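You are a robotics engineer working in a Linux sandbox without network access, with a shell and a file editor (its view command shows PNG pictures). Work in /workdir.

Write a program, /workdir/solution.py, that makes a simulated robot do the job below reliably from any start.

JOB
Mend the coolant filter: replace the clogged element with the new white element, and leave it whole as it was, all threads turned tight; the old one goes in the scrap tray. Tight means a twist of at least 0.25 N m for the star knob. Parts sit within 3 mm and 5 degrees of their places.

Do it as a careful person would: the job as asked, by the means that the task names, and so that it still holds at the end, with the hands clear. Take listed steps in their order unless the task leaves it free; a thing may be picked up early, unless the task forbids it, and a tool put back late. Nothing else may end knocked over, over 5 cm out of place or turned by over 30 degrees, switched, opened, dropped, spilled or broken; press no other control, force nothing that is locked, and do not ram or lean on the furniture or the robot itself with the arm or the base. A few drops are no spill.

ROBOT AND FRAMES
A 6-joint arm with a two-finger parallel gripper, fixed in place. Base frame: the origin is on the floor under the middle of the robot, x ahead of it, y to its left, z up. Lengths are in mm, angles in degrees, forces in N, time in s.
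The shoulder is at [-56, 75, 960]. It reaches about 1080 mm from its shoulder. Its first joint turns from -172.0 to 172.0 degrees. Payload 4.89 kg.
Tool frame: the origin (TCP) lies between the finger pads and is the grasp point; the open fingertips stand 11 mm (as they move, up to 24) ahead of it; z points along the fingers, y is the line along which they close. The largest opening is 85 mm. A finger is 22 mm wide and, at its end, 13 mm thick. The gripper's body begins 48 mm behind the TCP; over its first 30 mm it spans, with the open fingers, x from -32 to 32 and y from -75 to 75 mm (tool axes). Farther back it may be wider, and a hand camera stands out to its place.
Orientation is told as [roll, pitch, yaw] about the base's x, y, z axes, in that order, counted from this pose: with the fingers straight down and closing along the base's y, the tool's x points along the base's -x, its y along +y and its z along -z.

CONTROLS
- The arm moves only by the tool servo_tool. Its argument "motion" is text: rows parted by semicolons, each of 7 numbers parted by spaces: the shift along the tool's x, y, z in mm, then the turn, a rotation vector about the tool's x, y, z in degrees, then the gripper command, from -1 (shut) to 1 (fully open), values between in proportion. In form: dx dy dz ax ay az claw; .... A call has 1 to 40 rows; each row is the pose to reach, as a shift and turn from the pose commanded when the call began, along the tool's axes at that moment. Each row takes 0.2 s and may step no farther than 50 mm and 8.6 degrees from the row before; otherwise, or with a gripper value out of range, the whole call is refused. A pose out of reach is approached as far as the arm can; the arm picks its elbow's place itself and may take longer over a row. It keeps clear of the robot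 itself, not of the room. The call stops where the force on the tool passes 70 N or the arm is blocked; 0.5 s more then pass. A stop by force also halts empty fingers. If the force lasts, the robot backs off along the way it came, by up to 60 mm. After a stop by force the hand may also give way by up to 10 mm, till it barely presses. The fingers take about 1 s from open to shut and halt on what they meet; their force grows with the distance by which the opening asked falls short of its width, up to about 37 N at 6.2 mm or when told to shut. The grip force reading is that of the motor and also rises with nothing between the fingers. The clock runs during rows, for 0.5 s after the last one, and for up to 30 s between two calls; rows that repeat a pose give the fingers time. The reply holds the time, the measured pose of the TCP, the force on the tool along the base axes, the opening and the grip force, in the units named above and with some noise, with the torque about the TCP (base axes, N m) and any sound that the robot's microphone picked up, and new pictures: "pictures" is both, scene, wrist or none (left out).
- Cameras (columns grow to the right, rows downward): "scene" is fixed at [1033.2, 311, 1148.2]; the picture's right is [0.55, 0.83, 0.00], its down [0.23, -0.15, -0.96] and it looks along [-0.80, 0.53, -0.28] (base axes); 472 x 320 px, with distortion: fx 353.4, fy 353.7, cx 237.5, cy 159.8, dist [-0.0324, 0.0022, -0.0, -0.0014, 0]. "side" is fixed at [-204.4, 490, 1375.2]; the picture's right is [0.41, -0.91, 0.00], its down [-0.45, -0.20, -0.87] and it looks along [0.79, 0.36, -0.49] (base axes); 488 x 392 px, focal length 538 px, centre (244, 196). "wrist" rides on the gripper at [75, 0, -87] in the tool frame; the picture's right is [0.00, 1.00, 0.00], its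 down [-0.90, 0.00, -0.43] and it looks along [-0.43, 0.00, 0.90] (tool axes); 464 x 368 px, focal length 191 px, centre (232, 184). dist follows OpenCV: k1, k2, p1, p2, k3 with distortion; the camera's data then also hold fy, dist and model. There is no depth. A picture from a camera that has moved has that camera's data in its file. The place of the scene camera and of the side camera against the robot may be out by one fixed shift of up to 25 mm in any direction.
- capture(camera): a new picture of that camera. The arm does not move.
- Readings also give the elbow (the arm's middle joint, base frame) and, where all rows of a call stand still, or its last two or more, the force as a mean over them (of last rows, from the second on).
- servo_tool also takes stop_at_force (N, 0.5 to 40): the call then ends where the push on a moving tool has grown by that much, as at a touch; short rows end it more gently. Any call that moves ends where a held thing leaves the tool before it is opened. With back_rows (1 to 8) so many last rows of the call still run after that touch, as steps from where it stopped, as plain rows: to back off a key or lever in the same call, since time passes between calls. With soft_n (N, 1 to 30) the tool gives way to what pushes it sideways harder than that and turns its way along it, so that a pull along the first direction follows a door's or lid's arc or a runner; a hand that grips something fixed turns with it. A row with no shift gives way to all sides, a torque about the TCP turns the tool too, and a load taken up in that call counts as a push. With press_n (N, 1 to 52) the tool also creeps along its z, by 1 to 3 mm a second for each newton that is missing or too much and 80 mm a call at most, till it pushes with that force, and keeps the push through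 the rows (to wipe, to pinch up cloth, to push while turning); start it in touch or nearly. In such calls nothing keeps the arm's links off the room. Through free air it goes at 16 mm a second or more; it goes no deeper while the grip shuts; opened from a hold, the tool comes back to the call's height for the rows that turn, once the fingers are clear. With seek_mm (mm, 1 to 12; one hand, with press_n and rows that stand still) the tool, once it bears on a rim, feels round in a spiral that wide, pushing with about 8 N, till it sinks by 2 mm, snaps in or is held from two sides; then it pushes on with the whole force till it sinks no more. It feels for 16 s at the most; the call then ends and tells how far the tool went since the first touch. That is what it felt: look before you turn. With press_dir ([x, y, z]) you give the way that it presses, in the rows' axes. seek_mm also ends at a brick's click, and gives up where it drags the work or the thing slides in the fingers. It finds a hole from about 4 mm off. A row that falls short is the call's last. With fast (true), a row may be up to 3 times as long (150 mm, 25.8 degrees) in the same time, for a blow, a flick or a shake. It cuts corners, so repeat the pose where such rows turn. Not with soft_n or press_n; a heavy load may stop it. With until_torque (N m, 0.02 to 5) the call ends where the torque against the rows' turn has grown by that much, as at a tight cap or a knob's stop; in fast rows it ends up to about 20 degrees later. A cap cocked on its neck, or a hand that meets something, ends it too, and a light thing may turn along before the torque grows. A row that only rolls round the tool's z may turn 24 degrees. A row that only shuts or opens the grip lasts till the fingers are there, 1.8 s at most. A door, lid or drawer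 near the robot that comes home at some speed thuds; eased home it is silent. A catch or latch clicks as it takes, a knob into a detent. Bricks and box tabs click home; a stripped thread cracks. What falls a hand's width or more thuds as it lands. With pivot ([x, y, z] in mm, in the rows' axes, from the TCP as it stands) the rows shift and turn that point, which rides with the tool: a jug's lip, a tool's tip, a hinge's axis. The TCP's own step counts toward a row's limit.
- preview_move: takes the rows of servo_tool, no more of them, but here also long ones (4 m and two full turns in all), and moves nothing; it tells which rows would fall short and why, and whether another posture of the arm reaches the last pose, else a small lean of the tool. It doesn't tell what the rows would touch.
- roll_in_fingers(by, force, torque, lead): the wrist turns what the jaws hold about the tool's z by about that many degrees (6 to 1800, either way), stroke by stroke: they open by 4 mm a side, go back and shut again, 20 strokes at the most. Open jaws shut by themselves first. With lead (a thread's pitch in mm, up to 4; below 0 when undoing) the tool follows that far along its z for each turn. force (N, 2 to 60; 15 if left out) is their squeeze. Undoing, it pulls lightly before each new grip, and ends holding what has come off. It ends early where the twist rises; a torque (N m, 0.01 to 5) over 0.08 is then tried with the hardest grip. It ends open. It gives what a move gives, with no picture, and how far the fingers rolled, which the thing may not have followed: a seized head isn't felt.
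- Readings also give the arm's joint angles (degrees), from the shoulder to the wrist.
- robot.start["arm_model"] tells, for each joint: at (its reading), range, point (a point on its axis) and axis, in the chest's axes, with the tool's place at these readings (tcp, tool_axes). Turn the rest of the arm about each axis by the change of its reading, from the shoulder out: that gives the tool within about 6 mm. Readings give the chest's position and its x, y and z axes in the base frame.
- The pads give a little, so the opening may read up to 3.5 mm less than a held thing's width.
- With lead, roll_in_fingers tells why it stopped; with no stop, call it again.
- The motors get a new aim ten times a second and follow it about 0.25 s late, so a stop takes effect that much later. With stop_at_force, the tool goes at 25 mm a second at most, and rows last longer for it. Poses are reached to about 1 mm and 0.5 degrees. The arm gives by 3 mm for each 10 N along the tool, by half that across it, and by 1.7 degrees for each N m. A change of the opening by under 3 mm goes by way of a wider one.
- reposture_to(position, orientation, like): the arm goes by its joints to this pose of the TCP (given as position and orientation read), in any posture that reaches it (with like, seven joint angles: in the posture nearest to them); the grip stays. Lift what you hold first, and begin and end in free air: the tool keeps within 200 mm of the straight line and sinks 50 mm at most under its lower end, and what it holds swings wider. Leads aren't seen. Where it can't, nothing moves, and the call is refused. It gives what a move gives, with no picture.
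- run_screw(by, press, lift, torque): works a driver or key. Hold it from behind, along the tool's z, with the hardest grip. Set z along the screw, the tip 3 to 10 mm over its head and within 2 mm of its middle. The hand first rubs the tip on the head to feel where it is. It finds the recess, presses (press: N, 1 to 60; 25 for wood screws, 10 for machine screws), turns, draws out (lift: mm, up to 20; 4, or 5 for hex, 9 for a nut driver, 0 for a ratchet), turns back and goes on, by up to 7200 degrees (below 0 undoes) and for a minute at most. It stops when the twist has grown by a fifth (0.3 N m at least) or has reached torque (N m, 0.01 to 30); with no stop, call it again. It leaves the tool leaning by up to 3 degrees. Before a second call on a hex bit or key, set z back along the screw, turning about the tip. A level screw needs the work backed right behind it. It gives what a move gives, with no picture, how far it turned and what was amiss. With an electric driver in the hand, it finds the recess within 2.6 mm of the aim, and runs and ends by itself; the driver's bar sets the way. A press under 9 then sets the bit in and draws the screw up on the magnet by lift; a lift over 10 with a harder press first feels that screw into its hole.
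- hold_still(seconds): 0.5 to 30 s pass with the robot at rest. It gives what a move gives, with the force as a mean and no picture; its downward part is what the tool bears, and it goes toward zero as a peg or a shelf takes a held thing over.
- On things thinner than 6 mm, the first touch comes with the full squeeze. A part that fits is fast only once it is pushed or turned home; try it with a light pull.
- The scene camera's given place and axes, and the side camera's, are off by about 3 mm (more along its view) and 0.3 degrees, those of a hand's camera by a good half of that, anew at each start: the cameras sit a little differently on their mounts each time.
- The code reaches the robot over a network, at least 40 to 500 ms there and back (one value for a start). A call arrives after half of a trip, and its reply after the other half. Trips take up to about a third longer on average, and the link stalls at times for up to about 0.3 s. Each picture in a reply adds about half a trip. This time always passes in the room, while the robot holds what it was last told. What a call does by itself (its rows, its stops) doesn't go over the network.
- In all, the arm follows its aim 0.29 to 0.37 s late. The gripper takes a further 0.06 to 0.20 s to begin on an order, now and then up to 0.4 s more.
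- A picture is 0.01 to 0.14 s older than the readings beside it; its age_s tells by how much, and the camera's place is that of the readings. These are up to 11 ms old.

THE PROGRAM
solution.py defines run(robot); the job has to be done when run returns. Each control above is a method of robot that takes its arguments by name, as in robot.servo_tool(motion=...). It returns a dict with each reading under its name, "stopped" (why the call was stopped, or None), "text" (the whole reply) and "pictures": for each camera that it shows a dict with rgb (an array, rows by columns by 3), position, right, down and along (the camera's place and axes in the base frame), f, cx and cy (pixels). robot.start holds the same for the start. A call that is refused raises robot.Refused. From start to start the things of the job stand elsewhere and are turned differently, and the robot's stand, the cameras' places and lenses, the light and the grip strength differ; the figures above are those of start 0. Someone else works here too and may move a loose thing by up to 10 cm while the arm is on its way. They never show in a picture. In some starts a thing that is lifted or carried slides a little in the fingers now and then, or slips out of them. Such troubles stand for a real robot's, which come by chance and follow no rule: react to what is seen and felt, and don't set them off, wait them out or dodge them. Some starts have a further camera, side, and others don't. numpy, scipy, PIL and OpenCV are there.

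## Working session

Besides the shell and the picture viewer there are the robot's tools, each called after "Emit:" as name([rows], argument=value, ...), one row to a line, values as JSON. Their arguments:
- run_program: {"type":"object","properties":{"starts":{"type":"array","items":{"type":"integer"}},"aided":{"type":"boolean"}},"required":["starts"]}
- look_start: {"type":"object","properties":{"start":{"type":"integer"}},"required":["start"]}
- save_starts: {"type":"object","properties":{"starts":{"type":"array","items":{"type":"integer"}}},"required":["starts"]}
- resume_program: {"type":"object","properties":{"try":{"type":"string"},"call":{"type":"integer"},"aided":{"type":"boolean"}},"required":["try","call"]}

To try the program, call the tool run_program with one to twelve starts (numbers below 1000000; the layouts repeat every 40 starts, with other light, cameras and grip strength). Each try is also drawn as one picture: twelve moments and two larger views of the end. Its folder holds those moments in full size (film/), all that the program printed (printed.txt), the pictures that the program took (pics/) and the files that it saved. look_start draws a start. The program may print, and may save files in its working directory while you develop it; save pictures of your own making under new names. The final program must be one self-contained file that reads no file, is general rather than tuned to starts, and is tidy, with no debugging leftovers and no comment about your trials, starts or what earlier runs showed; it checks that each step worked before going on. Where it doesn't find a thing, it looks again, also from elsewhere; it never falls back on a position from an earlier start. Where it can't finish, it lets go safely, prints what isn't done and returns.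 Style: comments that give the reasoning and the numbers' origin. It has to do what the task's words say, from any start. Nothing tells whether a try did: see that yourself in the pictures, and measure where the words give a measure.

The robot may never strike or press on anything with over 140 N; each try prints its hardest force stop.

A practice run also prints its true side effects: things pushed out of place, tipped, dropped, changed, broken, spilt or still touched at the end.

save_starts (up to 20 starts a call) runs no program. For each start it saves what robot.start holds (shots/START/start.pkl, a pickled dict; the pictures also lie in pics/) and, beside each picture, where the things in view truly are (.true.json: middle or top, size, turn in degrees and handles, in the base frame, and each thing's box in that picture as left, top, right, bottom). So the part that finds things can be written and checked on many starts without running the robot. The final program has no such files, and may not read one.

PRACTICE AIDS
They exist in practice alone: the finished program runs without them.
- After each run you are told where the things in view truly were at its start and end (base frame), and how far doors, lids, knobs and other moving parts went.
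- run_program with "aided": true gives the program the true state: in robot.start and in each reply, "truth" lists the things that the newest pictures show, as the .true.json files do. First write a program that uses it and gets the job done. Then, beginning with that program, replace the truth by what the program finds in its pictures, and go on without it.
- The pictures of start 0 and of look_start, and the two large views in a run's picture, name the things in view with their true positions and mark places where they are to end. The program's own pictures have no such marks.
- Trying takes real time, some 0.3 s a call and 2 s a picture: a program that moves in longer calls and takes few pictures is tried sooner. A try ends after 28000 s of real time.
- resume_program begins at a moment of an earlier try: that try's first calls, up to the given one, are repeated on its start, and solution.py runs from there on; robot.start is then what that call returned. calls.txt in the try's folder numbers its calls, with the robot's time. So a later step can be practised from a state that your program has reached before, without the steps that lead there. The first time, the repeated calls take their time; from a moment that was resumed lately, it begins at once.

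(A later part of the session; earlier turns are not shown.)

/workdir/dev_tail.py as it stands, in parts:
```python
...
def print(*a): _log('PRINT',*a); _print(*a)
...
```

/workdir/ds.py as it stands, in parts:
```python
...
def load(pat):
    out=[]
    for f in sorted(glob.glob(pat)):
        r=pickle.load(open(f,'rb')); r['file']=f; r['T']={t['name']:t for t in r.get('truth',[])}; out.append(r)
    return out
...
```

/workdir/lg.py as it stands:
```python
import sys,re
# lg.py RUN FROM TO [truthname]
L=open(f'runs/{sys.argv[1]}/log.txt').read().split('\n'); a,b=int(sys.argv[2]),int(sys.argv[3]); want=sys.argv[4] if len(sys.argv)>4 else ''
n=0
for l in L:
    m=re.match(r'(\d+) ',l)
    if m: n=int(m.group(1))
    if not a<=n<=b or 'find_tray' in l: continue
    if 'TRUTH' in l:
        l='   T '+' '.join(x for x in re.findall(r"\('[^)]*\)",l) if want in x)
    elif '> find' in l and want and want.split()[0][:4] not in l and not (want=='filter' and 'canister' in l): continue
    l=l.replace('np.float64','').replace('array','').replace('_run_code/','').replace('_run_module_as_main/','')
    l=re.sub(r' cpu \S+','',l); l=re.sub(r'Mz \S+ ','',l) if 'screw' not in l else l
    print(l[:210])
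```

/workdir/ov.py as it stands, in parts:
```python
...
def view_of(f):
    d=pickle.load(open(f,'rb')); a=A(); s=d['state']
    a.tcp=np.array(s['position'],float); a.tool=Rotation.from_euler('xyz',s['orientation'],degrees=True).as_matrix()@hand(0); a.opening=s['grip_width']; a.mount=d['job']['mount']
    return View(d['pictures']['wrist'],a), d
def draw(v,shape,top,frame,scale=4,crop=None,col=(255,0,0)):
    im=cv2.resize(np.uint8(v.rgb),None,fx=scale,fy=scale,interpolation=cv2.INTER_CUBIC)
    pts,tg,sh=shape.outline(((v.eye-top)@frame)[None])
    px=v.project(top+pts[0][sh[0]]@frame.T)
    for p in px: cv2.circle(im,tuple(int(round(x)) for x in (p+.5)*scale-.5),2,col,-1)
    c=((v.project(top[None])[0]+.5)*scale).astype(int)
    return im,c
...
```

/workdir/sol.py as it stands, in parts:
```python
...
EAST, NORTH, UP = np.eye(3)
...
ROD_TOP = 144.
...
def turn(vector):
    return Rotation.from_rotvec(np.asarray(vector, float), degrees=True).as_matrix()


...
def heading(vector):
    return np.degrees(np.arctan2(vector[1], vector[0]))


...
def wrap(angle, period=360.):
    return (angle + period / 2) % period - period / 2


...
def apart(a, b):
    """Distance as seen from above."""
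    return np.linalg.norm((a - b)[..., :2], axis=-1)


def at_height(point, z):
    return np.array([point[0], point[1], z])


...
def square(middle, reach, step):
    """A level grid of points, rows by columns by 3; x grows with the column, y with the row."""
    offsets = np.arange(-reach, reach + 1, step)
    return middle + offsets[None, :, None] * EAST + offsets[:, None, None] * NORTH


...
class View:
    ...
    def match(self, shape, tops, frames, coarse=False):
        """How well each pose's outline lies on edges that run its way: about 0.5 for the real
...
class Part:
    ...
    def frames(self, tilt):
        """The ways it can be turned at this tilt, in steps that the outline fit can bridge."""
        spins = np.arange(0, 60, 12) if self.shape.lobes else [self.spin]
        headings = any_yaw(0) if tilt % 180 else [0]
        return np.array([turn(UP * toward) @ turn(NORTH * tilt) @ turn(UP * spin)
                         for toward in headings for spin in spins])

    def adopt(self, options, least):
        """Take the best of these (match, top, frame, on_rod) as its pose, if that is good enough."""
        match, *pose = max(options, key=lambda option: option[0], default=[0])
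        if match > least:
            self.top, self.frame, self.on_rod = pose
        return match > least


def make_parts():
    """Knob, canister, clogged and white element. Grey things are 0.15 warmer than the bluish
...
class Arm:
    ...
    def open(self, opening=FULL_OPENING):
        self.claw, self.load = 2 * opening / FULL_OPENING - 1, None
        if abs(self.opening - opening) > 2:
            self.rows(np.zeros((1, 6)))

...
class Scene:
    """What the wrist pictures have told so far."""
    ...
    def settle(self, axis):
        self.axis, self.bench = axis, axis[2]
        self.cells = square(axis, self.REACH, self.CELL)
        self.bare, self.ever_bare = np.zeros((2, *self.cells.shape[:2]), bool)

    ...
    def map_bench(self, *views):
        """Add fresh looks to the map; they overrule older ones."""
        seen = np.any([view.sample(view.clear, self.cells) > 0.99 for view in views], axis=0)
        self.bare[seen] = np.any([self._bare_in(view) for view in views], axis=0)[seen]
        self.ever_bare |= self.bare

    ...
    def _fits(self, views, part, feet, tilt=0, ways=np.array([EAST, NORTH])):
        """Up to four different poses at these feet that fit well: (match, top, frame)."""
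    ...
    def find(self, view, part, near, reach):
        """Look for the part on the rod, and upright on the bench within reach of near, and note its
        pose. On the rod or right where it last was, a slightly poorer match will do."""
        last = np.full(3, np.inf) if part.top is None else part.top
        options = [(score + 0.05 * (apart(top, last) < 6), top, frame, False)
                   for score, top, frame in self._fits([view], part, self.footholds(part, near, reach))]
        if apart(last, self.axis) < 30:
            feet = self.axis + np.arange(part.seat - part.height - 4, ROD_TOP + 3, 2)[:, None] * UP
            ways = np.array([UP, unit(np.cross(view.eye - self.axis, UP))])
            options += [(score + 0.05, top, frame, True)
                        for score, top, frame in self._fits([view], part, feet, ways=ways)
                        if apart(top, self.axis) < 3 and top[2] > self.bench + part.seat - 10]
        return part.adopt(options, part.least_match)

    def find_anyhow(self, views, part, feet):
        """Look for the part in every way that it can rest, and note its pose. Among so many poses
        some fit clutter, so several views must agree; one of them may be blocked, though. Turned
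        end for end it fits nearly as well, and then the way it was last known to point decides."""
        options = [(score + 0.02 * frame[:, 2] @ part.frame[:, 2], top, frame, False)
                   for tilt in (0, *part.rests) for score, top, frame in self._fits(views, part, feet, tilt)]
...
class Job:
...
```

```bash
cd /workdir && sed -n 800,1165p sol.py
```

```text
        """Find a part: near where it last was, then from other sides, then all over the bench."""
        scene, views = self.scene, []
        last = scene.axis if part.top is None else part.foot
        ring = circle(180, 4) @ turn(UP * (self.arm.bearing(scene.axis) + 45))
        for point, swing in [(last, 0), (last, 90), (last, -90)] + [(scene.axis + way, 0) for way in ring]:
            try:
                views = [self.survey(point, swing, part), *views[:2]]
            except Mishap as mishap:
                print(f'Looking for the {part.name}: {mishap}.')
                continue
            if scene.find(views[0], part, point, 130) or scene.find(views[0], part, point, 280):
                # From afar the knob looks the same upside down.
                if part is not self.knob or part.on_rod or not part.upset or self.examine(part):
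                    return
            elif len(views) == 3 and scene.find_anyhow(views, part, scene.newly_covered(views, part, point, 280)):
                if self.examine(part):
                    return
            part.upset = True
        raise Stuck(f'the {part.name} was not found')

    def seated(self, part):
        """Whether the part is home on the rod, by a close and slanting look at its top. That tells
        the height to about 2 mm; a part caught on the rod's tip stands 10 mm high or more."""
        arm, scene = self.arm, self.scene
        if not part.on_rod:
            return False
        hover = at_height(scene.axis, max(part.top[2] + HOVER, scene.bench + ROD_TOP + 20))
        if np.linalg.norm(arm.tcp - hover) > 15:
            self.travel(hover, hand(arm.bearing(scene.axis)))
        return (scene.find(arm.look(), part, scene.axis, 0) and part.on_rod
                and part.top[2] < scene.bench + part.seat + 5)

    # ---- gripping and carrying

    def take(self, part, tcp, tool):
        arm = self.arm
        if arm.move(tcp, tool, touch=6):
            self.bumps.append((tcp, tool))
            raise Mishap('the open hand touched something')
        arm.shut(part.width)
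        # Shutting centres the part between the pads and sets it parallel to them.
        frame, between_pads = arm.tool.T @ part.frame, np.array([1, 0, 1])
        self.held, self.held_top = part, (part.top - arm.tcp) @ arm.tool * between_pads
        self.held_frame = turn(np.degrees(np.cross(frame[:, 2], unit(frame[:, 2] * between_pads)))) @ frame

    def grip(self, part, goals):
        """Grip an upright part by its top, leaning the hand if it or a goal is far away."""
        arm, scene = self.arm, self.scene
        bearing, spin = arm.bearing(part.top), part.spin

        def serves(lean):
            return all(arm.reaches(at_height(goal, self.carrying_height(part)), hand(arm.bearing(goal), lean))
                       for goal in goals)

        yaws, leans = any_yaw(bearing), list(filter(serves, LEANS)) or LEANS[-1:]
        if part is self.knob and part.on_rod:   # across two flats, with room to turn it loose
            yaws, leans = [bearing - STROKE / 2 + wrap(spin - bearing + STROKE / 2, 60)], [0]
        elif part is self.knob:
            yaws = bearing + wrap(spin - bearing, 60) + np.arange(0, 360, 60)
        _, tool = self.posture(part, lambda tool: part.top - UP * part.depth, yaws, leans)
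        arm.open(part.opening)
        self.travel(part.top + UP * HOVER, tool)
        view, foot = arm.look(), part.foot
        if not scene.find(view, part, foot, 12) or apart(part.foot, foot) > 10:
            scene.find(view, part, foot, 130)
            raise Mishap('it is no longer where it was')
        if part.on_rod:
            part.top, part.frame = at_height(scene.axis, part.top[2]), turn(UP * part.spin)
        self.take(part, part.top - UP * part.depth, turn(UP * wrap(part.spin - spin, 60)) @ tool)
        part.upset = False

    def grip_fallen(self, part):
        """Grip a fallen part by its middle. The hand leans in from the side of the part's top, so
        that leaning as far the other way turns it by a right angle. Where there is no room for
        that, it comes from above, to lay the part somewhere better."""
        middle = part.top - part.frame[:, 2] * part.shape.length / 2

        def tcp_for(tool):      # the fingertips stand 22 mm ahead; their lower corner stays 4 mm up
            tcp = middle - 11 * tool[:, 2]
            corner = tcp[2] + 22 * tool[2, 2] - 11 * abs(tool[2, 0])
            return tcp + UP * max(part.foot[2] + 4 - corner, 0)

        # Upside down, any side will do that puts the pads on two of the knob's tips.
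        yaws = [heading(part.frame[:, 2])] if part.tilt < 135 else part.spin + np.arange(30, 390, 60)
        try:
            tcp, tool = self.posture(part, tcp_for, yaws, [min(part.tilt / 2, MOST_LEAN)], least_room=0)
        except Mishap:
            tcp, tool = self.posture(part, tcp_for, [*yaws, yaws[0] + 180], LEANS)
        self.arm.open(part.opening)
        self.travel(tcp + UP * 50, tool)
        self.take(part, tcp, tool)

    def follow(self):
        """Note where the held part now is."""
        self.held.top = self.arm.tcp + self.arm.tool @ self.held_top
        self.held.frame = self.arm.tool @ self.held_frame

    def check_hold(self):
        """Measure how far the part has slid in the fingers, which it does under its own weight."""
        part, view = self.held, self.arm.look()
        self.follow()
        slides = np.arange(-20, 40, 0.5)
        scores = view.match(part.shape, part.top - slides[:, None] * UP, part.frame)
        slide = slides[scores.argmax()]
        if part.upright and abs(slide) > 2.5 and scores.max() > 0.3:    # less is within the fit's error
            part.top = part.top - slide * UP
            self.held_top = (part.top - view.tcp) @ view.tool
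        view.hide(part.shape, part.top, part.frame)
        return view

    def held_lean(self):
        """The lean of the hand at which the held part is upright."""
        x, _, z = self.held_frame[:, 2]
        return np.degrees(np.arctan2(x, -z))

    def place_top(self, top, tool=None, **options):
        """Move the held part's top to a point."""
        tool = self.arm.tool if tool is None else tool
        try:
            return self.arm.move(top - tool @ self.held_top, tool, **options)
        finally:
            self.follow()

    def lift(self):
        """Raise the held part to carrying height, and further if it has slid on the way."""
        level = self.scene.bench + CARRY + self.held.height
        for _ in range(2):
            self.rise(level - (self.arm.tool @ self.held_top)[2])
            self.check_hold()
            if self.held.top[2] > level - 8:
                return

    def carry(self, foot, yaws, lean):
        """Bring the held part over the spot where it is to rest, and look down."""
        part = self.held

        def top_for(tool):
            return foot + part.resting(tool @ self.held_frame)

        _, tool = self.posture(part, lambda tool: top_for(tool) - tool @ self.held_top, yaws, [lean])
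        self.place_top(at_height(top_for(tool), self.scene.bench + CARRY + part.height), tool)
        return self.check_hold()

    def release(self):
        part, self.held = self.held, None
        self.arm.open(part.opening)
        self.rise(max(part.top[2] + HOVER, self.arm.tcp[2] + 20))

    def set_down(self, foot):
        """Lower the held part onto a point until it is felt to stand, and let go."""
        part = self.held
        top = foot + part.resting(part.frame)
        if not self.place_top(top - UP * 8, touch=4):
            raise Mishap('nothing was felt under it')
        self.check_hold()
        if part.top[2] > top[2] + 9:
            raise Mishap('something is in its way')
        part.on_rod = False
        self.release()

    # ---- what is done with a held part

    def park(self):
        """Set the held part on bare bench: upright, or as near to that as the hand can lean."""
        arm, scene, part, square_on = self.arm, self.scene, self.held, self.held_lean()
        tilt = next((tilt for tilt in (0, *part.rests) if abs(square_on) - tilt < MOST_LEAN + 5), part.rests[-1])
        radius = max(part.width, part.height if tilt % 180 else 0) / 2
        foot = scene.axis
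        for _ in range(2):      # twice if something has been put there meanwhile
            foot = scene.parking_place(part, radius, arm.foot, foot)
            # A part that is laid down lies across the arm, so the hand can lean in from either end.
            yaws = arm.bearing(foot) + (np.array([90, -90, 70, -70, 110, -110]) if tilt else any_yaw(0))
            scene.map_bench(self.carry(foot, yaws, square_on - np.sign(square_on) * tilt))
            if scene.room(foot) > radius + 5:
                break
        self.place_top(foot + part.resting(part.frame) + UP * 60, step=25)
        self.set_down(foot)

    def scrap(self):
        scene, part = self.scene, self.held
        for _ in range(3):
            aim = scene.tray
            scene.find_tray(self.carry(aim, any_yaw(self.arm.bearing(aim)), self.held_lean()), aim)
            if apart(scene.tray, aim) < 25:     # the element has 35 mm to spare on each side
                self.place_top(aim + UP * (part.height + TRAY_RIM + 30), step=25)
                if scene.find_tray(self.check_hold(), aim) and apart(scene.tray, aim) < 25:
                    return self.set_down(aim + UP * TRAY_FLOOR)
                self.lift()
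        raise Mishap('the tray was not under it')

    def thread_on_rod(self, stop):
        """Lower the held part over the rod until its top is at the height stop, feeling for the
        hole where it bears on the rod's tip or on the seat's rim."""
        scene, part = self.scene, self.held
        self.place_top(scene.axis + UP * (ROD_TOP + part.height + 8), step=15, touch=6)
        line = scene.axis
        for _ in range(4):
            self.place_top(at_height(line, scene.bench + stop - 5), touch=6)
            self.check_hold()
            part.on_rod = True
            if part.top[2] < scene.bench + stop + 2:
                return
            self.arm.seek()
            self.follow()
            line = part.top
            if part.top[2] < scene.bench + stop + 5:    # pressed home; a part on the tip is 10 higher
                return
        raise Mishap('it does not go down over the rod')

    def fit(self):
        """Put the held part on the rod, the canister facing as it did."""
        arm, axis, part = self.arm, self.scene.axis, self.held
        yaw = yaw_of(arm.tool) - part.spin if part is self.canister else arm.bearing(axis)
        self.carry(axis + UP * (part.seat - part.height), any_yaw(yaw), self.held_lean())
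        self.thread_on_rod(part.seat)
        self.release()

    # ---- the knob's thread

    def regrip_knob(self, sense, z):
        """Swing the open hand back for another stroke (sense +1 tightens, -1 loosens)."""
        arm, axis = self.arm, self.scene.axis
        arm.open(self.knob.opening)
        swing = wrap(yaw_of(arm.tool) - arm.bearing(axis))
        arm.roll(60 * round((swing - sense * STROKE / 2) / 60))
        if np.linalg.norm(arm.tcp - at_height(axis, z)) > 1.8:     # more than the arm's own play
            arm.move(at_height(axis, z), hand(yaw_of(arm.tool)))
        arm.shut(self.knob.width)

    def knob_is_loose(self):
        """Pull lightly. The arm gives 1.5 mm under the 5 N, so only a far longer rise counts."""
        start = self.arm.tcp[2]
        pull = [(0, 0, -rise, 0, 0, 0) for rise in np.arange(1.5, 9.1, 1.5)]
        return not self.arm.rows(pull, stop_at_force=5)['stopped'] and self.arm.tcp[2] > start + 6

    def unscrew(self):
        arm, self.tight = self.arm, False
        z = self.knob.top[2] - self.knob.depth
        for _ in range(16):     # 13 mm of thread, more than the rod stands out of the canister
            arm.roll(-STROKE, PITCH)
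            if self.knob_is_loose():
                # Turning about the rod has also centred the knob along the pads.
                self.held_top = (at_height(self.scene.axis, arm.tcp[2] + self.knob.depth) - arm.tcp) @ arm.tool
                return
            z += PITCH * STROKE / 360
            self.regrip_knob(-1, z)
        self.release()
        raise Stuck('the knob does not come off')

    def screw_on(self):
        arm, scene, knob = self.arm, self.scene, self.knob
        if abs(self.held_lean()) > 3:
            raise Mishap('it is not square in the fingers')
        self.carry(scene.axis + UP * ROD_TOP, [arm.bearing(scene.axis) + STROKE / 2], 0)
        self.thread_on_rod(knob.seat + 7)   # where its thread begins to bear
        z, stops = knob.top[2] - knob.depth, 0
        arm.roll(STROKE, PITCH, until_torque=0.3, press_n=4)    # the push helps the thread to catch
        if self.knob_is_loose():
            raise Mishap('its thread did not catch')
        self.held = None
        for _ in range(16):
            z = max(z - PITCH * STROKE / 360, scene.bench + knob.seat - knob.depth)
            self.regrip_knob(1, z)
            # The stop comes late by about 0.15 N m, so the knob ends near 0.45 N m.
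            stops += arm.roll(STROKE, PITCH, until_torque=0.3)
            self.tight = stops > 0 and arm.twist > TIGHT
            if self.tight or stops > 2:
                break
        self.held, knob.top = knob, at_height(scene.axis, z + knob.depth)
        self.release()

    # ---- the steps

    def recover(self):
        """After a mishap: park what is still held, unless it is the knob on its thread; then open
        the hand and draw it away."""
        arm, part = self.arm, self.held
        try:
            if part and arm.load and (part is not self.knob or self.knob_is_loose()):
                self.lift()
                self.park()
        except Mishap as mishap:
            print(f'Setting the {part.name} aside: {mishap}.')
            with suppress(Mishap):      # at least let go only when it rests on something
                if arm.load:
                    self.place_top(at_height(part.top, self.scene.bench), touch=4)
        self.held = None
        if arm.claw < 0:
            arm.open(max(arm.opening + 12, self.knob.opening) if arm.opening < 70 else FULL_OPENING)
        self.rise(self.scene.bench + TRAVEL)

    def bring(self, part, put, arrived, goals):
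        """Handle a part until a look shows that it has arrived."""
        for _ in range(ATTEMPTS):
            try:
                self.locate(part)
                if arrived(part):
                    return
                if not part.upright:
                    self.grip_fallen(part)
                    self.lift()
                    self.park()
                    continue
                self.grip(part, goals())
                if part is self.knob and part.on_rod:
                    self.unscrew()
                self.lift()
                put()
                if self.scene.find(self.arm.look(), part, part.foot, 12) and arrived(part):
                    return
            except Mishap as mishap:
                print(f'The {part.name}: {mishap}; looking again.')
                part.upset = True
                self.recover()
        raise Stuck(f'{ATTEMPTS} attempts with the {part.name} failed')

    def steps(self):
        scene = self.scene

        def aside(part):
            return not part.on_rod

        def scrapped(part):
            return not part.on_rod and scene.in_tray(part.foot)

        def fastened(part):
            return self.tight and self.seated(part)

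        def filter_only():
            return [scene.axis]

        def tray_and_beyond():      # the tray is loose, so it may get farther away
            return [scene.tray + 50 * unit((scene.tray - self.arm.foot) * FLAT)]

        def scrap_clogged():
            self.bring(self.clogged, self.scrap, scrapped, tray_and_beyond)

        return [('find the filter', self.find_filter),
                ('find the white element', lambda: self.locate(self.white)),
                ('take off the knob', lambda: self.bring(self.knob, self.park, aside, list)),
                ('take off the canister', lambda: self.bring(self.canister, self.park, aside, list)),
                ('scrap the clogged element', scrap_clogged),
                ('fit the white element', lambda: self.bring(self.white, self.fit, self.seated, filter_only)),
                ('fit the canister', lambda: self.bring(self.canister, self.fit, self.seated, filter_only)),
                ('tighten the knob', lambda: self.bring(self.knob, self.screw_on, fastened, filter_only)),
                ('check that the clogged element is still in the tray', scrap_clogged)]


def run(robot):
    job = Job(robot)
    steps = job.steps()
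    try:
        while steps:
            steps[0][1]()
            steps.pop(0)
        print('The filter is mended.')
    except (Stuck, Mishap, robot.Refused) as reason:
        print(f'Stopped, as {reason}. Not done: {", ".join(name for name, _ in steps)}.')
    try:
        job.recover()
    except (Mishap, robot.Refused) as reason:
        print(f'The hand could not be drawn away: {reason}.')
```

```bash
cd /workdir && python lg.py 023_start78 80 125 filter; cat dev_tail.py; cat ov.py; cat t13.py
```

```text
80 look_at/rise/move 201.2 [268.8, 712.1, 944.9] [-0.1, 0.0, -31.3] F [0.3, 0.6, 0.3] w 60.6 
81 survey/look_at/move 204.7 [314.0, 559.6, 1078.8] [-0.1, -0.3, 65.7] F [-0.2, -0.7, 0.2] w 60.6 
82 survey/look_at/look 205.9 [314.1, 559.7, 1078.8] [-0.1, -0.2, 65.6] F [-0.06, -0.14, -0.04] w 60.6 
   T ('filter c', [330.0, 595.0, 827.0], 0)
   > find ('canister', np.True_, 130, ([329.2, 595.7, 873.9]), 'tilt', 0, '', 'spin', 0, True, 0.42)
   > posture ('canister', 0, 0, 'room', (49.4))
83 grip/open 210.3 [314.1, 559.7, 1078.8] [-0.1, -0.2, 65.6] F [-0.09, 0.01, -0.06] w 78.3 
84 grip/travel/move 212.2 [328.6, 593.9, 943.4] [-0.1, 0.1, 65.6] F [-0.5, 0.5, 0.1] w 78.3 
85 grip/travel/move 213.5 [329.7, 596.2, 909.4] [-0.1, 0.0, 65.6] F [0.0, -0.2, 0.4] w 78.3 
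86 grip/look 214.7 [329.8, 596.1, 909.4] [-0.1, 0.0, 65.6] F [0.02, -0.3, 0.19] w 78.3 
   T ('filter c', [330.0, 595.0, 827.0], 0)
   > find ('canister', np.True_, 12, ([329.9, 595.4, 874.5]), 'tilt', 0, '', 'spin', 0, True, 0.41)
87 grip/take/move 218.2 [330.0, 595.5, 858.9] [-0.1, 0.0, 65.6] F [0.2, -0.6, -0.1] w 78.3 
88 grip/take/shut 220.8 [330.0, 595.4, 858.9] [-0.1, 0.0, 65.6] F [0.2, 0.04, 0.25] w 55.8 
89 lift/rise/move 223.1 [329.8, 595.3, 962.4] [0.2, 0.0, 65.6] F [0.1, -0.2, -1.5] w 0.2 ['stopped in row 7: the held thing left the tool; the commande']
PRINT The canister: it slipped out of the fingers; looking again.
90 recover/open 225.2 [329.8, 595.3, 962.5] [0.2, -0.1, 65.6] F [0.02, -0.24, 0.08] w 60.4 
91 survey/look_at/move 227.1 [313.2, 560.3, 1076.1] [-0.2, -0.1, 65.6] F [-0.5, -0.6, 0.4] w 60.4 
92 survey/look_at/look 228.3 [313.3, 560.2, 1076.2] [-0.2, 0.0, 65.6] F [0.28, 0.2, -0.15] w 60.4 
   T ('filter c', [329.0, 596.0, 827.0], 0)
   > find ('canister', np.True_, 130, ([328.3, 596.8, 870.8]), 'tilt', 1, '', 'spin', 0, True, 0.42)
   > posture ('canister', 0, 0, 'room', (46.2))
93 grip/open 232.9 [313.2, 560.2, 1076.3] [-0.2, 0.0, 65.6] F [-0.02, 0.19, 0.09] w 78.4 
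94 grip/travel/move 234.7 [328.5, 596.4, 944.7] [0.2, 0.0, 65.6] F [0.0, 0.3, -1.1] w 78.4 
95 grip/travel/move 236.0 [328.1, 597.0, 906.9] [-0.1, -0.1, 66.0] F [0.5, -0.2, 0.1] w 78.4 
96 grip/look 237.2 [327.9, 597.5, 907.0] [-0.1, -0.2, 66.0] F [-0.09, -0.1, 0.01] w 78.4 
   T ('filter c', [329.0, 596.0, 827.0], 0)
   > find ('canister', np.True_, 12, ([329. , 595.4, 875.3]), 'tilt', 0, '', 'spin', 0, True, 0.41)
97 grip/take/move 240.7 [329.9, 594.2, 859.9] [-0.1, -0.2, 66.0] F [0.5, -0.2, -0.3] w 78.4 
98 grip/take/shut 243.2 [330.1, 594.4, 859.9] [0.1, 0.0, 65.9] F [-0.12, 0.06, -0.07] w 55.4 
99 lift/rise/move 246.2 [330.9, 595.1, 991.5] [-0.1, -0.2, 65.9] F [-0.2, -0.2, -0.6] w 0.0 ['stopped in row 7: the held thing left the tool; the commande']
PRINT The canister: it slipped out of the fingers; looking again.
100 recover/open 248.5 [331.0, 595.1, 991.5] [-0.3, 0.0, 65.9] F [-0.15, 0.0, 0.18] w 60.0 
101 survey/look_at/move 250.2 [313.5, 559.9, 1077.1] [0.0, 0.1, 65.4] F [-0.6, -0.2, 0.0] w 60.4 
102 survey/look_at/look 251.4 [313.6, 560.2, 1077.0] [0.0, 0.2, 65.4] F [-0.13, 0.01, -0.22] w 60.4 
   T ('filter c', [327.0, 597.0, 842.0], 10)
   > find ('canister', np.False_, 130, ([330.1, 595.3, 875.3]), 'tilt', 0, '', 'spin', 0, True, None)
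   > find ('canister', np.False_, 280, ([330.1, 595.3, 875.3]), 'tilt', 0, '', 'spin', 0, True, None)
103 survey/look_at/move 259.2 [365.9, 579.3, 1077.9] [-0.3, -0.2, 155.9] F [-0.1, -0.2, -0.3] w 59.9 
104 survey/look_at/look 260.5 [365.9, 579.3, 1078.0] [-0.3, -0.2, 155.8] F [-0.35, 0.03, 0.0] w 59.9 
   T ('filter c', [327.0, 597.0, 842.0], 10)
   > find ('canister', np.False_, 130, ([330.1, 595.3, 875.3]), 'tilt', 0, '', 'spin', 0, True, None)
   > find ('canister', np.False_, 280, ([330.1, 595.3, 875.3]), 'tilt', 0, '', 'spin', 0, True, None)
105 survey/look_at/move 270.9 [300.9, 608.4, 1077.9] [-0.2, 0.0, -8.1] F [0.9, 0.2, -0.2] w 59.9 
106 survey/look_at/move 272.4 [294.6, 611.1, 1077.6] [-0.2, 0.0, -24.3] F [-0.8, -0.5, -0.1] w 59.9 
107 survey/look_at/look 273.7 [294.7, 611.0, 1077.7] [-0.2, 0.0, -24.3] F [-0.07, -0.45, -0.33] w 59.9 
   T ('filter c', [327.0, 597.0, 842.0], 10)
   > find ('canister', np.False_, 130, ([330.1, 595.3, 875.3]), 'tilt', 0, '', 'spin', 0, True, None)
   > find ('canister', np.False_, 280, ([330.1, 595.3, 875.3]), 'tilt', 0, '', 'spin', 0, True, None)
   > find_anyhow ('canister', np.False_, 1814, ([330.1, 595.3, 875.3]), 'foot', ([330.1, 595.3, 781.3]), 'tilt', 0, '', 'spin', 0, None)
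108 survey/look_at/move 287.6 [249.0, 391.5, 1077.7] [0.0, -0.3, 64.1] F [-0.8, -0.3, -0.1] w 59.9 
109 survey/look_at/look 288.9 [249.0, 391.7, 1077.8] [-0.1, -0.2, 64.1] F [-0.12, 0.11, 0.18] w 59.9 
   T ('filter c', [327.0, 597.0, 842.0], 10)
   > find ('canister', np.False_, 130, ([330.1, 595.3, 875.3]), 'tilt', 0, '', 'spin', 0, True, None)
   > find ('canister', np.False_, 280, ([330.1, 595.3, 875.3]), 'tilt', 0, '', 'spin', 0, True, None)
   > find_anyhow ('canister', np.False_, 1883, ([330.1, 595.3, 875.3]), 'foot', ([330.1, 595.3, 781.3]), 'tilt', 0, '', 'spin', 0, None)
110 survey/look_at/move 299.4 [473.5, 501.8, 1077.1] [-0.1, 0.5, 50.7] F [0.5, -0.1, 0.3] w 60.5 
111 survey/look_at/look 300.7 [473.3, 501.7, 1077.2] [-0.1, 0.3, 50.7] F [-0.03, 0.22, 0.25] w 60.2 
   T ('filter c', [327.0, 597.0, 842.0], 10)
   > find ('canister', np.False_, 130, ([330.1, 595.3, 875.3]), 'tilt', 0, '', 'spin', 0, True, None)
   > find ('canister', np.False_, 280, ([330.1, 595.3, 875.3]), 'tilt', 0, '', 'spin', 0, True, None)
   > find_anyhow ('canister', np.False_, 1859, ([330.1, 595.3, 875.3]), 'foot', ([330.1, 595.3, 781.3]), 'tilt', 0, '', 'spin', 0, None)
112 survey/look_at/move 311.5 [379.1, 729.0, 1078.3] [0.1, -0.2, 66.2] F [-0.1, 0.1, 0.3] w 60.2 
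113 survey/look_at/look 312.7 [379.2, 729.0, 1078.2] [0.1, -0.2, 66.1] F [0.19, 0.1, -0.16] w 60.2 
   T ('filter c', [327.0, 597.0, 842.0], 10)
   > find ('canister', np.False_, 130, ([330.1, 595.3, 875.3]), 'tilt', 0, '', 'spin', 0, True, None)
   > find ('canister', np.False_, 280, ([330.1, 595.3, 875.3]), 'tilt', 0, '', 'spin', 0, True, None)
   > find_anyhow ('canister', np.False_, 1908, ([330.1, 595.3, 875.3]), 'foot', ([330.1, 595.3, 781.3]), 'tilt', 0, '', 'spin', 0, None)
114 survey/look_at/move 323.2 [154.8, 619.1, 1076.5] [0.1, -0.1, 81.2] F [0.3, 0.3, 0.3] w 60.2 
115 survey/look_at/look 324.5 [155.1, 619.3, 1076.5] [0.1, -0.1, 81.2] F [-0.45, 0.06, 0.14] w 60.2 
   T ('filter c', [327.0, 597.0, 842.0], 10)
   > find ('canister', np.False_, 130, ([330.1, 595.3, 875.3]), 'tilt', 0, '', 'spin', 0, True, None)
   > find ('canister', np.False_, 280, ([330.1, 595.3, 875.3]), 'tilt', 0, '', 'spin', 0, True, None)
   > find_anyhow ('canister', np.False_, 1217, ([330.1, 595.3, 875.3]), 'foot', ([330.1, 595.3, 781.3]), 'tilt', 0, '', 'spin', 0, None)
PRINT Stopped, as the canister was not found. Not done: take off the canister, scrap the clogged element, fit the white element, fit the canister, tighten the knob, check that the clogged element is still in th



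# ======== development wrapper
import pickle, time, traceback
def _log(*a):
    with open('log.txt','a') as f: f.write(' '.join(map(str,a))+'\n')
_print=print
def print(*a): _log('PRINT',*a); _print(*a)
np.set_printoptions(suppress=True,precision=1,linewidth=200)
class _Proxy:
    def __init__(s,r): s.r=r; s.start=r.start; s.Refused=r.Refused; s.n=0; s.k=0; s.job=None; pickle.dump(r.start,open('start.pkl','wb'))
    def __getattr__(s,name):
        def call(**kw):
            st=[f.name for f in traceback.extract_stack()[:-1] if f.name not in ('run','<lambda>','<module>','rows','w','bring','_run')]
            st=st[-3:]
            r=getattr(s.r,name)(**kw); s.n+=1
            extra=[l for l in r['text'].split('\n') if not l.startswith(('chest','elbow','joint','time','position','orient','contact_f','moment','grip_w','finger_f','mean f','taken'))]
            _log(s.n,'/'.join(st),r.get('time'),r.get('position'),r.get('orientation'),'F',r.get('mean force',r.get('contact_force')),'Mz',r.get('moment',[0,0,0])[2],'w',r.get('grip_width'),str([e[:60] for e in extra]) if extra else '')
            if r.get('pictures'):
                d={k:v for k,v in r.items()}; d['state']={k:v for k,v in r.items() if k not in ('pictures','truth')}; j=s.job
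                d['job']=dict(mount=j.arm.mount,axis=j.scene.axis,tint=j.scene.tint,tray=j.scene.tray,held=j.held and j.held.name,held_top=j.held_top,held_frame=j.held_frame)
                pickle.dump(d,open(f'{s.n:03d}_{st[-2] if len(st)>1 else ""}.pkl','wb'))
                if 'truth' in r: _log('   TRUTH',[(t['name'][:8],t.get('centre'),t.get('tilt')) for t in r['truth'] if t['name'] in ('star knob','filter canister','white element','clogged element','scrap tray')])
            return r
        return call
def _wrap(cls,name,post):
    f=getattr(cls,name)
    def w(self,*a,**k):
        t=time.process_time(); r=f(self,*a,**k); _log('   >',name,post(self,r,*a,**k),'cpu %.1f'%(time.process_time()-t)); return r
    setattr(cls,name,w)
_wrap(Scene,'find',lambda s,r,v,p,n,re:(p.name,r,re,p.top,'tilt',round(p.tilt),round(heading(p.frame[:,2])) if p.tilt>1 else '','spin',round(p.spin),p.on_rod,round(float(v.match(p.shape,p.top[None],p.frame)[0]),2) if r else None))
_wrap(Scene,'find_anyhow',lambda s,r,vs,p,ft:(p.name,r,len(ft),p.top,'foot',p.foot,'tilt',round(p.tilt),round(heading(p.frame[:,2])) if p.tilt>1 else '','spin',round(p.spin),[round(float(v.match(p.shape,p.top[None],p.frame)[0]),2) for v in vs] if r else None))
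_wrap(Scene,'find_tray',lambda s,r,*a,**k:(r,s.tray,s.tray_yaw))
_wrap(Scene,'parking_place',lambda s,r,*a,**k:(r,s.room(r)))
_wrap(Job,'measure_filter',lambda s,r,*a:(s.scene.axis,s.arm.mount,s.scene.tint*100))
_wrap(Job,'check_hold',lambda s,r:(s.held.name,s.held_top,round(s.held_lean(),1),s.held.top))
_wrap(Job,'knob_is_loose',lambda s,r:r)
_wrap(Job,'posture',lambda s,r,p,*a,**k:(p.name,round(wrap(yaw_of(r[1])-s.arm.bearing(r[0]))),round(np.degrees(np.arctan2(r[1][2,0],-r[1][2,2]))),'room',round(s.scene.clearance(p,*r),1)))
_init=Job.__init__
def _i(self,robot): _init(self,robot); robot.job=self
Job.__init__=_i
_run=run
def run(robot):
    try: _run(_Proxy(robot))
    except Exception: _log(traceback.format_exc()); raise
import pickle, sys, numpy as np, cv2
import sol
from sol import *
class A: pass
def view_of(f):
    d=pickle.load(open(f,'rb')); a=A(); s=d['state']
    a.tcp=np.array(s['position'],float); a.tool=Rotation.from_euler('xyz',s['orientation'],degrees=True).as_matrix()@hand(0); a.opening=s['grip_width']; a.mount=d['job']['mount']
    return View(d['pictures']['wrist'],a), d
def draw(v,shape,top,frame,scale=4,crop=None,col=(255,0,0)):
    im=cv2.resize(np.uint8(v.rgb),None,fx=scale,fy=scale,interpolation=cv2.INTER_CUBIC)
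    pts,tg,sh=shape.outline(((v.eye-top)@frame)[None])
    px=v.project(top+pts[0][sh[0]]@frame.T)
    for p in px: cv2.circle(im,tuple(int(round(x)) for x in (p+.5)*scale-.5),2,col,-1)
    c=((v.project(top[None])[0]+.5)*scale).astype(int)
    return im,c
if __name__=='__main__':
    ims=[]
    for f in ['runs/014_start0/144_seated.pkl','runs/014_start0/138__run_code.pkl']:
        v,d=view_of(f); p=make_parts()[3]
        top=d['job']['axis']+UP*118; print(top, v.tcp, [ (t['name'],t['centre']) for t in d['truth'] if 'white' in t['name']])
        im,c=draw(v,p.shape,top,np.eye(3))
        ims.append(cv2.getRectSubPix(im,(600,700),(float(c[0]),float(c[1]+100))))
    cv2.imwrite('v/m.png',np.hstack(ims)[...,::-1])
from ov import *
import glob
fs=[f'runs/021_start37/{n}_look_at.pkl' for n in (120,126,128,131)]
ims=[]
for f in fs:
    v,d=view_of(f); p=make_parts()[2]
    top=np.array([541. , 774.7, 764.3]); fr=turn(UP*-179)@turn(NORTH*89)
    im,c=draw(v,p.shape,top,fr,scale=5,col=(0,255,0))
    ims.append(cv2.getRectSubPix(im,(450,520),(float(c[0])+40,float(c[1]+60))))
print([t for t in d['truth'] if 'clog' in t['name']])
cv2.imwrite('v/m.png',np.hstack(ims)[...,::-1])
```

```bash
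cd /workdir && ls runs/023_start78/ | head -80; cat > t18.py <<'E'
from ov import *
fs=[f'runs/023_start78/{n}_look_at.pkl' for n in (102,104,107,109)]
ims=[]
for f in fs:
    v,d=view_of(f); p=make_parts()[1]
    top=d['job']['axis']+UP*149
    im,c=draw(v,p.shape,top,np.eye(3),scale=5,col=(0,255,0))
    im0=cv2.resize(np.uint8(v.rgb),None,fx=5,fy=5,interpolation=cv2.INTER_CUBIC)
    ims.append(np.vstack([cv2.getRectSubPix(i,(400,420),(float(c[0]),float(c[1]+60))) for i in (im0,im)]))
print([t for t in d['truth'] if 'canister' in t['name']], d['job']['axis'])
cv2.imwrite('v/m.png',np.hstack(ims)[...,::-1])
E
python t18.py
```

```text
002_look_at.pkl
004_look_at.pkl
006_look_at.pkl
008_look_at.pkl
010_look_at.pkl
012_look_at.pkl
014_look_at.pkl
016_look_at.pkl
018_look_at.pkl
020_look_at.pkl
024_grip.pkl
070_check_hold.pkl
073_check_hold.pkl
076_check_hold.pkl
079__run_code.pkl
082_look_at.pkl
086_grip.pkl
092_look_at.pkl
096_grip.pkl
102_look_at.pkl
104_look_at.pkl
107_look_at.pkl
109_look_at.pkl
111_look_at.pkl
113_look_at.pkl
115_look_at.pkl
calls.txt
film
film.png
log.txt
pics
printed.txt
solution.py
start.pkl
[{'name': 'filter canister', 'centre': [327.0, 597.0, 842.0], 'size': [56.0, 56.0, 94.0], 'yaw': -7.0, 'tilt': 10, 'foot_top_z': [790.0, 894.0]}] [330.0623643  595.28932182 739.55773712]
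```

View /workdir/v/m.png

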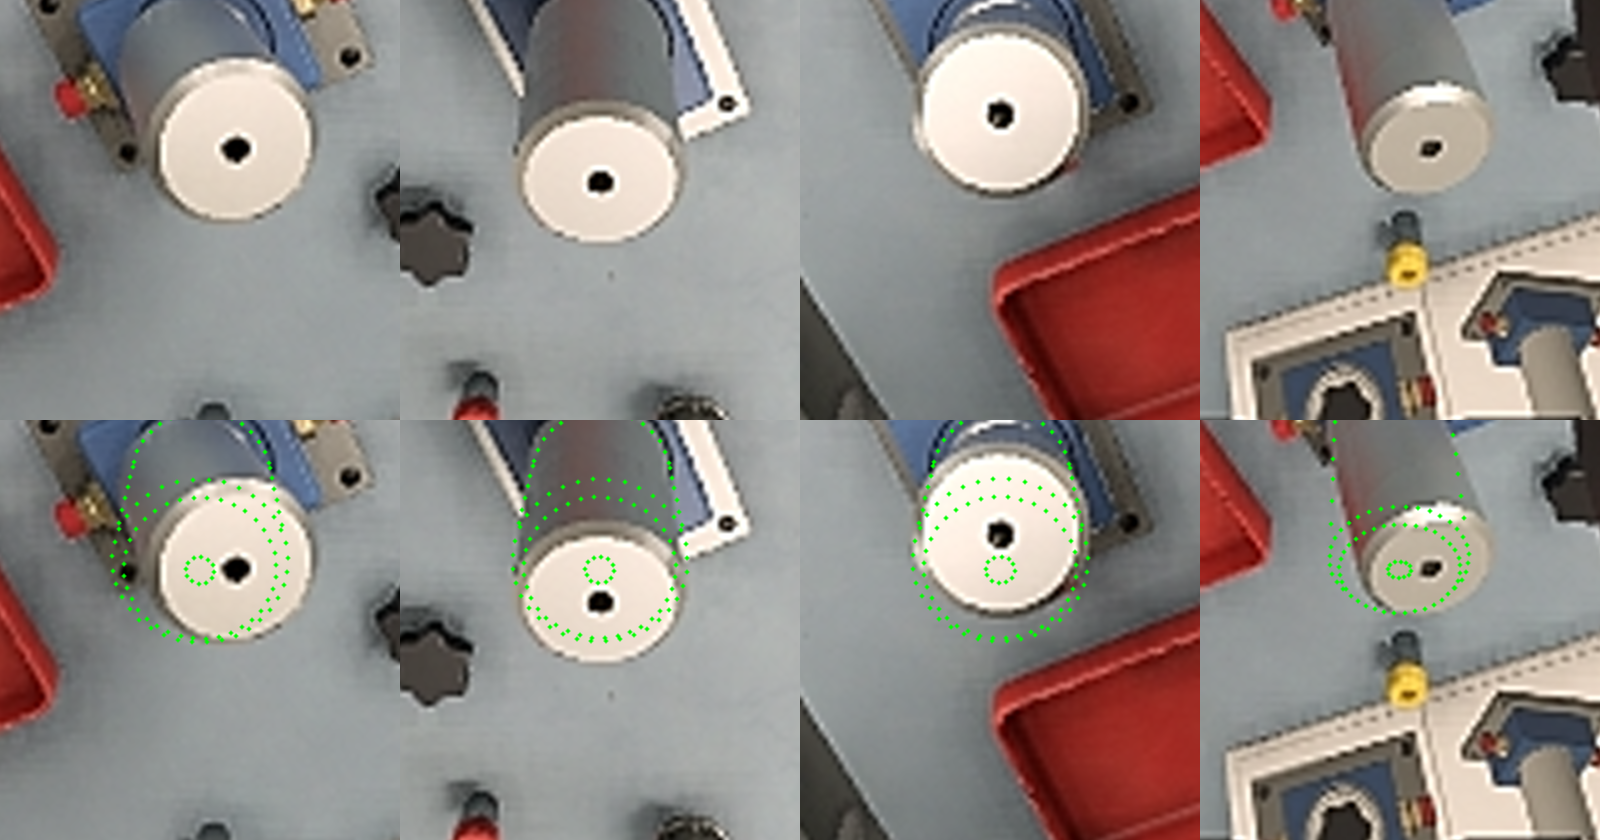

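```bash
cd /workdir && cp sol.py sol_v3.py && python - <<'E'
s=open('sol.py').read()
old="""        return np.array([turn(UP * toward) @ turn(NORTH * tilt) @ turn(UP * spin)
                         for toward in headings for spin in spins])
"""
new="""        return np.array([turn(turn(UP * toward) @ NORTH * tilt) @ turn(UP * spin)
                         for toward in headings for spin in spins])
"""
assert old in s; s=s.replace(old,new)
old="""                        if apart(top, self.axis) < 3 and top[2] > self.bench + part.seat - 10]
        return part.adopt(options, part.least_match)
"""
new="""                        if apart(top, self.axis) < 3 and top[2] > self.bench + part.seat - 10]
            if part.upset and not part.shape.lobes:
                # A hollow part that falls back may hang askew on the rod's tip. The canister has
                # 6 mm of play round the element, which lets it lean by 11 degrees.
                feet = square(self.axis + UP * (ROD_TOP + 2 - part.height), 3, 3).reshape(-1, 3)
                options += [(*fit, True) for tilt in (5, 10) for fit in self._fits([view], part, feet, tilt)]
        return part.adopt(options, part.least_match)
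"""
assert old in s; s=s.replace(old,new)
open('sol.py','w').write(s)
E
cat > t19.py <<'E'
from ov import *
import time
fs=[f'runs/023_start78/{n}_look_at.pkl' for n in (92,102,104,107,109,111,113,115)]+['runs/023_start78/096_grip.pkl']
ims=[]
for f in fs:
    v,d=view_of(f); sc=Scene(); j=d['job']; sc.settle(j['axis']); sc.tint=j['tint']; sc.tray=j['tray']; sc.map_bench(v)
    p=sc.parts[1]; p.top=sc.axis+UP*134; p.upset=True
    t=time.time(); r=sc.find(v,p,sc.axis,12)
    print(f[-16:],r,np.round(p.top-sc.axis,1),round(p.tilt,1),round(heading(p.frame[:,2])),round(p.spin),p.on_rod,v.match(p.shape,p.top[None],p.frame).round(2),round(time.time()-t,1))
    im,c=draw(v,p.shape,p.top,p.frame,scale=4,col=(0,255,0))
    ims.append(cv2.getRectSubPix(im,(380,420),(float(c[0]),float(c[1]-20))))
cv2.imwrite('v/m.png',np.vstack([np.hstack(ims[:4]),np.hstack(ims[4:8])])[...,::-1])
E
python t19.py
```

```text
Traceback (most recent call last):
  File "/workdir/t19.py", line 6, in <module>
    v,d=view_of(f); sc=Scene(); j=d['job']; sc.settle(j['axis']); sc.tint=j['tint']; sc.tray=j['tray']; sc.map_bench(v)
        ~~~~~~~^^^
  File "/workdir/ov.py", line 6, in view_of
    d=pickle.load(open(f,'rb')); a=A(); s=d['state']
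                  ~~~~^^^^^^^^
FileNotFoundError: [Errno 2] No such file or directory: 'runs/023_start78/92_look_at.pkl'
```

```bash
cd /workdir && sed -i 's/{n}_look_at/{n:03d}_look_at/' t19.py && python t19.py
```

```text
/092_look_at.pkl True [ -1.7   1.5 131.2] 0.8 41 0 True [0.42] 1.0
/102_look_at.pkl True [-10.4   4.2 149.3] 9.7 150 0 True [0.51] 0.7
/104_look_at.pkl True [-10.2   4.5 149.4] 9.9 165 0 True [0.54] 0.8
/107_look_at.pkl True [-11.3   5.  149.2] 9.2 163 0 True [0.59] 0.8
/109_look_at.pkl True [-11.2   4.3 149.4] 9.9 165 0 True [0.45] 0.8
/111_look_at.pkl True [-10.1   3.8 149.4] 10.3 154 0 True [0.52] 0.8
/113_look_at.pkl True [ -9.8   4.5 149.4] 9.9 165 0 True [0.5] 0.5
/115_look_at.pkl True [-11.    4.6 149.5] 10.5 165 0 True [0.53] 0.8
t78/096_grip.pkl True [ -1.    0.2 135.6] 0.4 -149 0 True [0.41] 0.8
```

```bash
cd /workdir && python - <<'E'
s=open('sol.py').read()
old="""        if part.on_rod:
            part.top, part.frame = at_height(scene.axis, part.top[2]), turn(UP * part.spin)
"""
new="""        if part.on_rod and apart(part.top, scene.axis) > 3:     # askew: closing along its lean rights it
            arm.open()
            tool = turn(UP * wrap(heading(part.top - scene.axis) - heading(tool[:, 1]), 180)) @ tool
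        if part.on_rod:
            part.top, part.frame = at_height(scene.axis, part.top[2]), turn(UP * part.spin)
"""
assert old in s; s=s.replace(old,new)
open('sol.py','w').write(s)
E
python lg.py 023_start78 1 80 star | grep -E "measure|find \(|parking" | head -20; python lg.py 023_start78 18 24 white; tail -5 runs/023_start78/calls.txt; sed -n 98,103p runs/023_start78/calls.txt | cut -c1-200; ls runs | tail -12
```

```text
3 measure_filter/look_at/move 16.0 [340.7, 615.2, 1006.0] [-0.3, 0.2, 65.7] F [-0.5, -0.3, 0.0] w 85.3 
4 measure_filter/look_at/look 17.3 [340.8, 615.1, 1006.0] [-0.2, 0.1, 65.7] F [0.33, -0.21, 0.07] w 85.3 
5 measure_filter/look_at/move 21.9 [335.6, 597.8, 940.0] [0.0, -0.1, -174.6] F [0.3, -0.1, -0.4] w 85.3 
6 measure_filter/look_at/look 23.2 [335.6, 597.7, 940.1] [0.0, -0.1, -174.7] F [-0.01, 0.01, -0.03] w 85.3 
7 measure_filter/look_at/move 26.7 [284.5, 659.8, 942.5] [-0.3, 18.1, 125.8] F [-0.2, 0.4, -0.7] w 85.3 
8 measure_filter/look_at/look 28.0 [284.2, 659.8, 941.9] [-0.2, 18.0, 125.9] F [0.19, 0.03, -0.12] w 85.3 
9 measure_filter/look_at/move 32.1 [335.3, 607.0, 967.3] [0.4, -21.9, 65.3] F [-0.7, -0.1, 0.4] w 85.3 
10 measure_filter/look_at/look 33.4 [335.1, 607.0, 967.2] [0.3, -21.8, 65.4] F [-0.07, 0.0, 0.16] w 85.3 
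11 measure_filter/look_at/move 37.0 [326.5, 595.1, 940.2] [0.2, -0.1, 5.5] F [0.0, 0.0, -0.7] w 85.3 
12 measure_filter/look_at/look 38.2 [326.6, 595.1, 940.3] [0.2, -0.1, 5.6] F [-0.07, 0.21, 0.15] w 85.3 
13 measure_filter/look_at/move 41.0 [335.8, 591.3, 948.7] [0.0, 17.8, -24.9] F [0.0, -0.8, -0.4] w 85.3 
14 measure_filter/look_at/look 42.2 [335.8, 591.3, 948.8] [0.1, 17.8, -24.9] F [-0.03, 0.0, -0.23] w 85.3 
15 measure_filter/look_at/move 45.7 [349.8, 567.0, 982.2] [-0.1, -22.0, -54.2] F [0.2, 0.4, 0.0] w 85.3 
16 measure_filter/look_at/look 47.0 [349.7, 566.9, 981.9] [-0.2, -22.0, -54.2] F [0.04, 0.17, 0.0] w 85.3 
   > measure_filter (([330.1, 595.3, 739.6]), ([ 0.8,  1.2, -0.1]), ([ -2.7,   1.4, 503.2], dtype=float32))
   > find ('star knob', np.True_, 130, ([330. , 595.3, 899. ]), 'tilt', 0, '', 'spin', 0, True, 0.65)
   > find ('star knob', np.True_, 12, ([330.3, 595.4, 899.2]), 'tilt', 0, '', 'spin', 0, True, 0.56)
   > parking_place (([270.1, 710.3, 739.6]), np.float32(64.93799))
   > find ('star knob', np.True_, 12, ([269.6, 712. , 765.6]), 'tilt', 0, '', 'spin', 28, False, 0.54)
18 survey/look_at/look 53.5 [314.3, 559.9, 1077.1] [0.1, 0.1, 65.5] F [0.06, 0.18, 0.01] w 85.3 
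   T ('white el', [104.0, 642.0, 776.0], 0)
   > find ('white element', np.False_, 130, None, 'tilt', 0, '', 'spin', 0, False, None)
   > find ('white element', np.True_, 280, ([103.6, 642.2, 811.6]), 'tilt', 0, '', 'spin', 0, False, 0.56)
19 survey/look_at/move 58.2 [314.3, 559.9, 1077.1] [0.1, 0.1, 65.5] F [0.8, 0.8, 0.8] w 85.3 
20 survey/look_at/look 59.5 [314.3, 559.9, 1077.1] [0.1, 0.1, 65.5] F [-0.21, 0.29, -0.2] w 85.3 
   T ('white el', [104.0, 642.0, 776.0], 0)
   > find ('white element', np.True_, 9, ([103.9, 642.1, 811.6]), 'tilt', 0, '', 'spin', 0, False, 0.56)
   > posture ('star knob', -126, 0, 'room', (91.4))
21 grip/open 63.7 [314.2, 559.9, 1077.1] [-0.2, -0.3, 65.5] F [-0.05, -0.24, 0.07] w 60.4 
22 grip/travel/move 68.0 [329.3, 595.1, 944.8] [-0.4, -0.1, -59.8] F [0.6, 0.4, -0.8] w 60.4 
23 grip/travel/move 69.2 [329.3, 595.0, 934.6] [0.1, -0.1, -60.3] F [0.5, -0.2, -0.1] w 60.4 
24 grip/look 70.5 [329.3, 595.0, 934.6] [0.1, -0.1, -60.3] F [0.15, -0.02, -0.05] w 60.4 
   T ('white el', [104.0, 642.0, 776.0], 0)
111 300.7 s servo_tool
112 311.5 s servo_tool
113 312.7 s servo_tool
114 323.2 s servo_tool
115 324.5 s servo_tool
98 243.2 s servo_tool
99 246.2 s servo_tool
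100 248.5 s servo_tool
101 250.2 s servo_tool
102 251.4 s servo_tool
103 259.2 s servo_tool
022_start66
022_start71
022_start73
022_start74
023_start77
023_start78
023_start79
023_start80
023_start81
023_start82
023_start83
023_start85
```

```bash
cd /workdir && cat > exp_resume.py <<'E'

# ======== resume harness: state of 023_start78 after call 100
_steps=Job.steps
def _st(self):
    sc=self.scene
    sc.settle(np.array([330.06,595.29,739.56])); self.arm.mount=np.array([0.8,1.2,-0.1]); sc.tint=np.array(TINT); sc.tray=np.array(TRAY)
    self.knob.top=np.array([269.6,712.,765.6]); self.knob.frame=turn(UP*28); self.knob.on_rod=False
    self.white.top=np.array([103.9,642.1,811.6])
    self.canister.top=sc.axis+UP*135.3; self.clogged.top=sc.axis+UP*118; self.canister.upset=True
    return _steps(self)[3:]
Job.steps=_st
E
python - <<'E'
import pickle
d=pickle.load(open('runs/023_start78/102_look_at.pkl','rb'))
open('exp_resume.py','a').write(f"TINT={[float(x) for x in d['job']['tint']]}\nTRAY={[float(x) for x in d['job']['tray']]}\n")
print(d['state'].keys())
E
cat sol.py dev_tail.py exp_resume.py > solution.py; tail -3 solution.py
```

```text
dict_keys(['stopped', 'text', 'time', 'position', 'orientation', 'contact_force', 'mean force', 'moment', 'grip_width', 'finger_force', 'joint angles', 'elbow', "joints allow a turn about the tool's z of", 'chest position', 'chest axes'])
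Job.steps=_st
TINT=[-0.026584472507238388, 0.013675592839717865, 5.032416343688965]
TRAY=[496.171889477362, 606.6670368427472, 739.5577371199379]
```

Emit:
resume_program(try="023_start78", call=100, aided=true)

```text
start 78: the program ran to its end; ended at 746 s after 190 calls; force stops 0; side effects: none; picture: runs/024_start78/film.png
truly, at the start (base frame, mm): white element middle [104.0, 642.0, 776.0], turned 0.0 degrees; filter canister middle [330.0, 595.0, 827.0], turned 0.0 degrees; star knob middle [330.0, 595.0, 887.0], turned 0.0 degrees; filter scrap tray top [500.0, 605.0, 744.0], turned 0.0 degrees; green air tube middle [-32.0, 612.0, 743.0]; green tube plug middle [-51.0, 741.0, 747.0], turned 0.0 degrees; black air tube middle [40.0, 607.0, 743.0]; green tube plug middle [-13.0, 741.0, 747.0], turned 0.0 degrees; black tube plug middle [21.0, 741.0, 747.0], turned 0.0 degrees; black tube plug middle [59.0, 741.0, 747.0], turned 0.0 degrees
truly, at the end (base frame, mm): white element middle [331.0, 595.0, 822.0], turned 24.0 degrees; filter canister middle [330.0, 595.0, 827.0], turned -23.0 degrees; star knob middle [330.0, 595.0, 887.0], turned -148.0 degrees; clogged element middle [497.0, 606.0, 780.0], turned -3.0 degrees; filter scrap tray top [500.0, 605.0, 744.0], turned 0.0 degrees; scrap tray middle [500.0, 605.0, 755.0], turned 0.0 degrees; yellow-ringed collet middle [415.0, 795.0, 760.0], turned -2.0 degrees; filter leaflet middle [360.0, 935.0, 873.0], turned -1.0 degrees
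The canister: it slipped out of the fingers; looking again.
The clogged element: it slipped out of the fingers; looking again.
The filter is mended.
```

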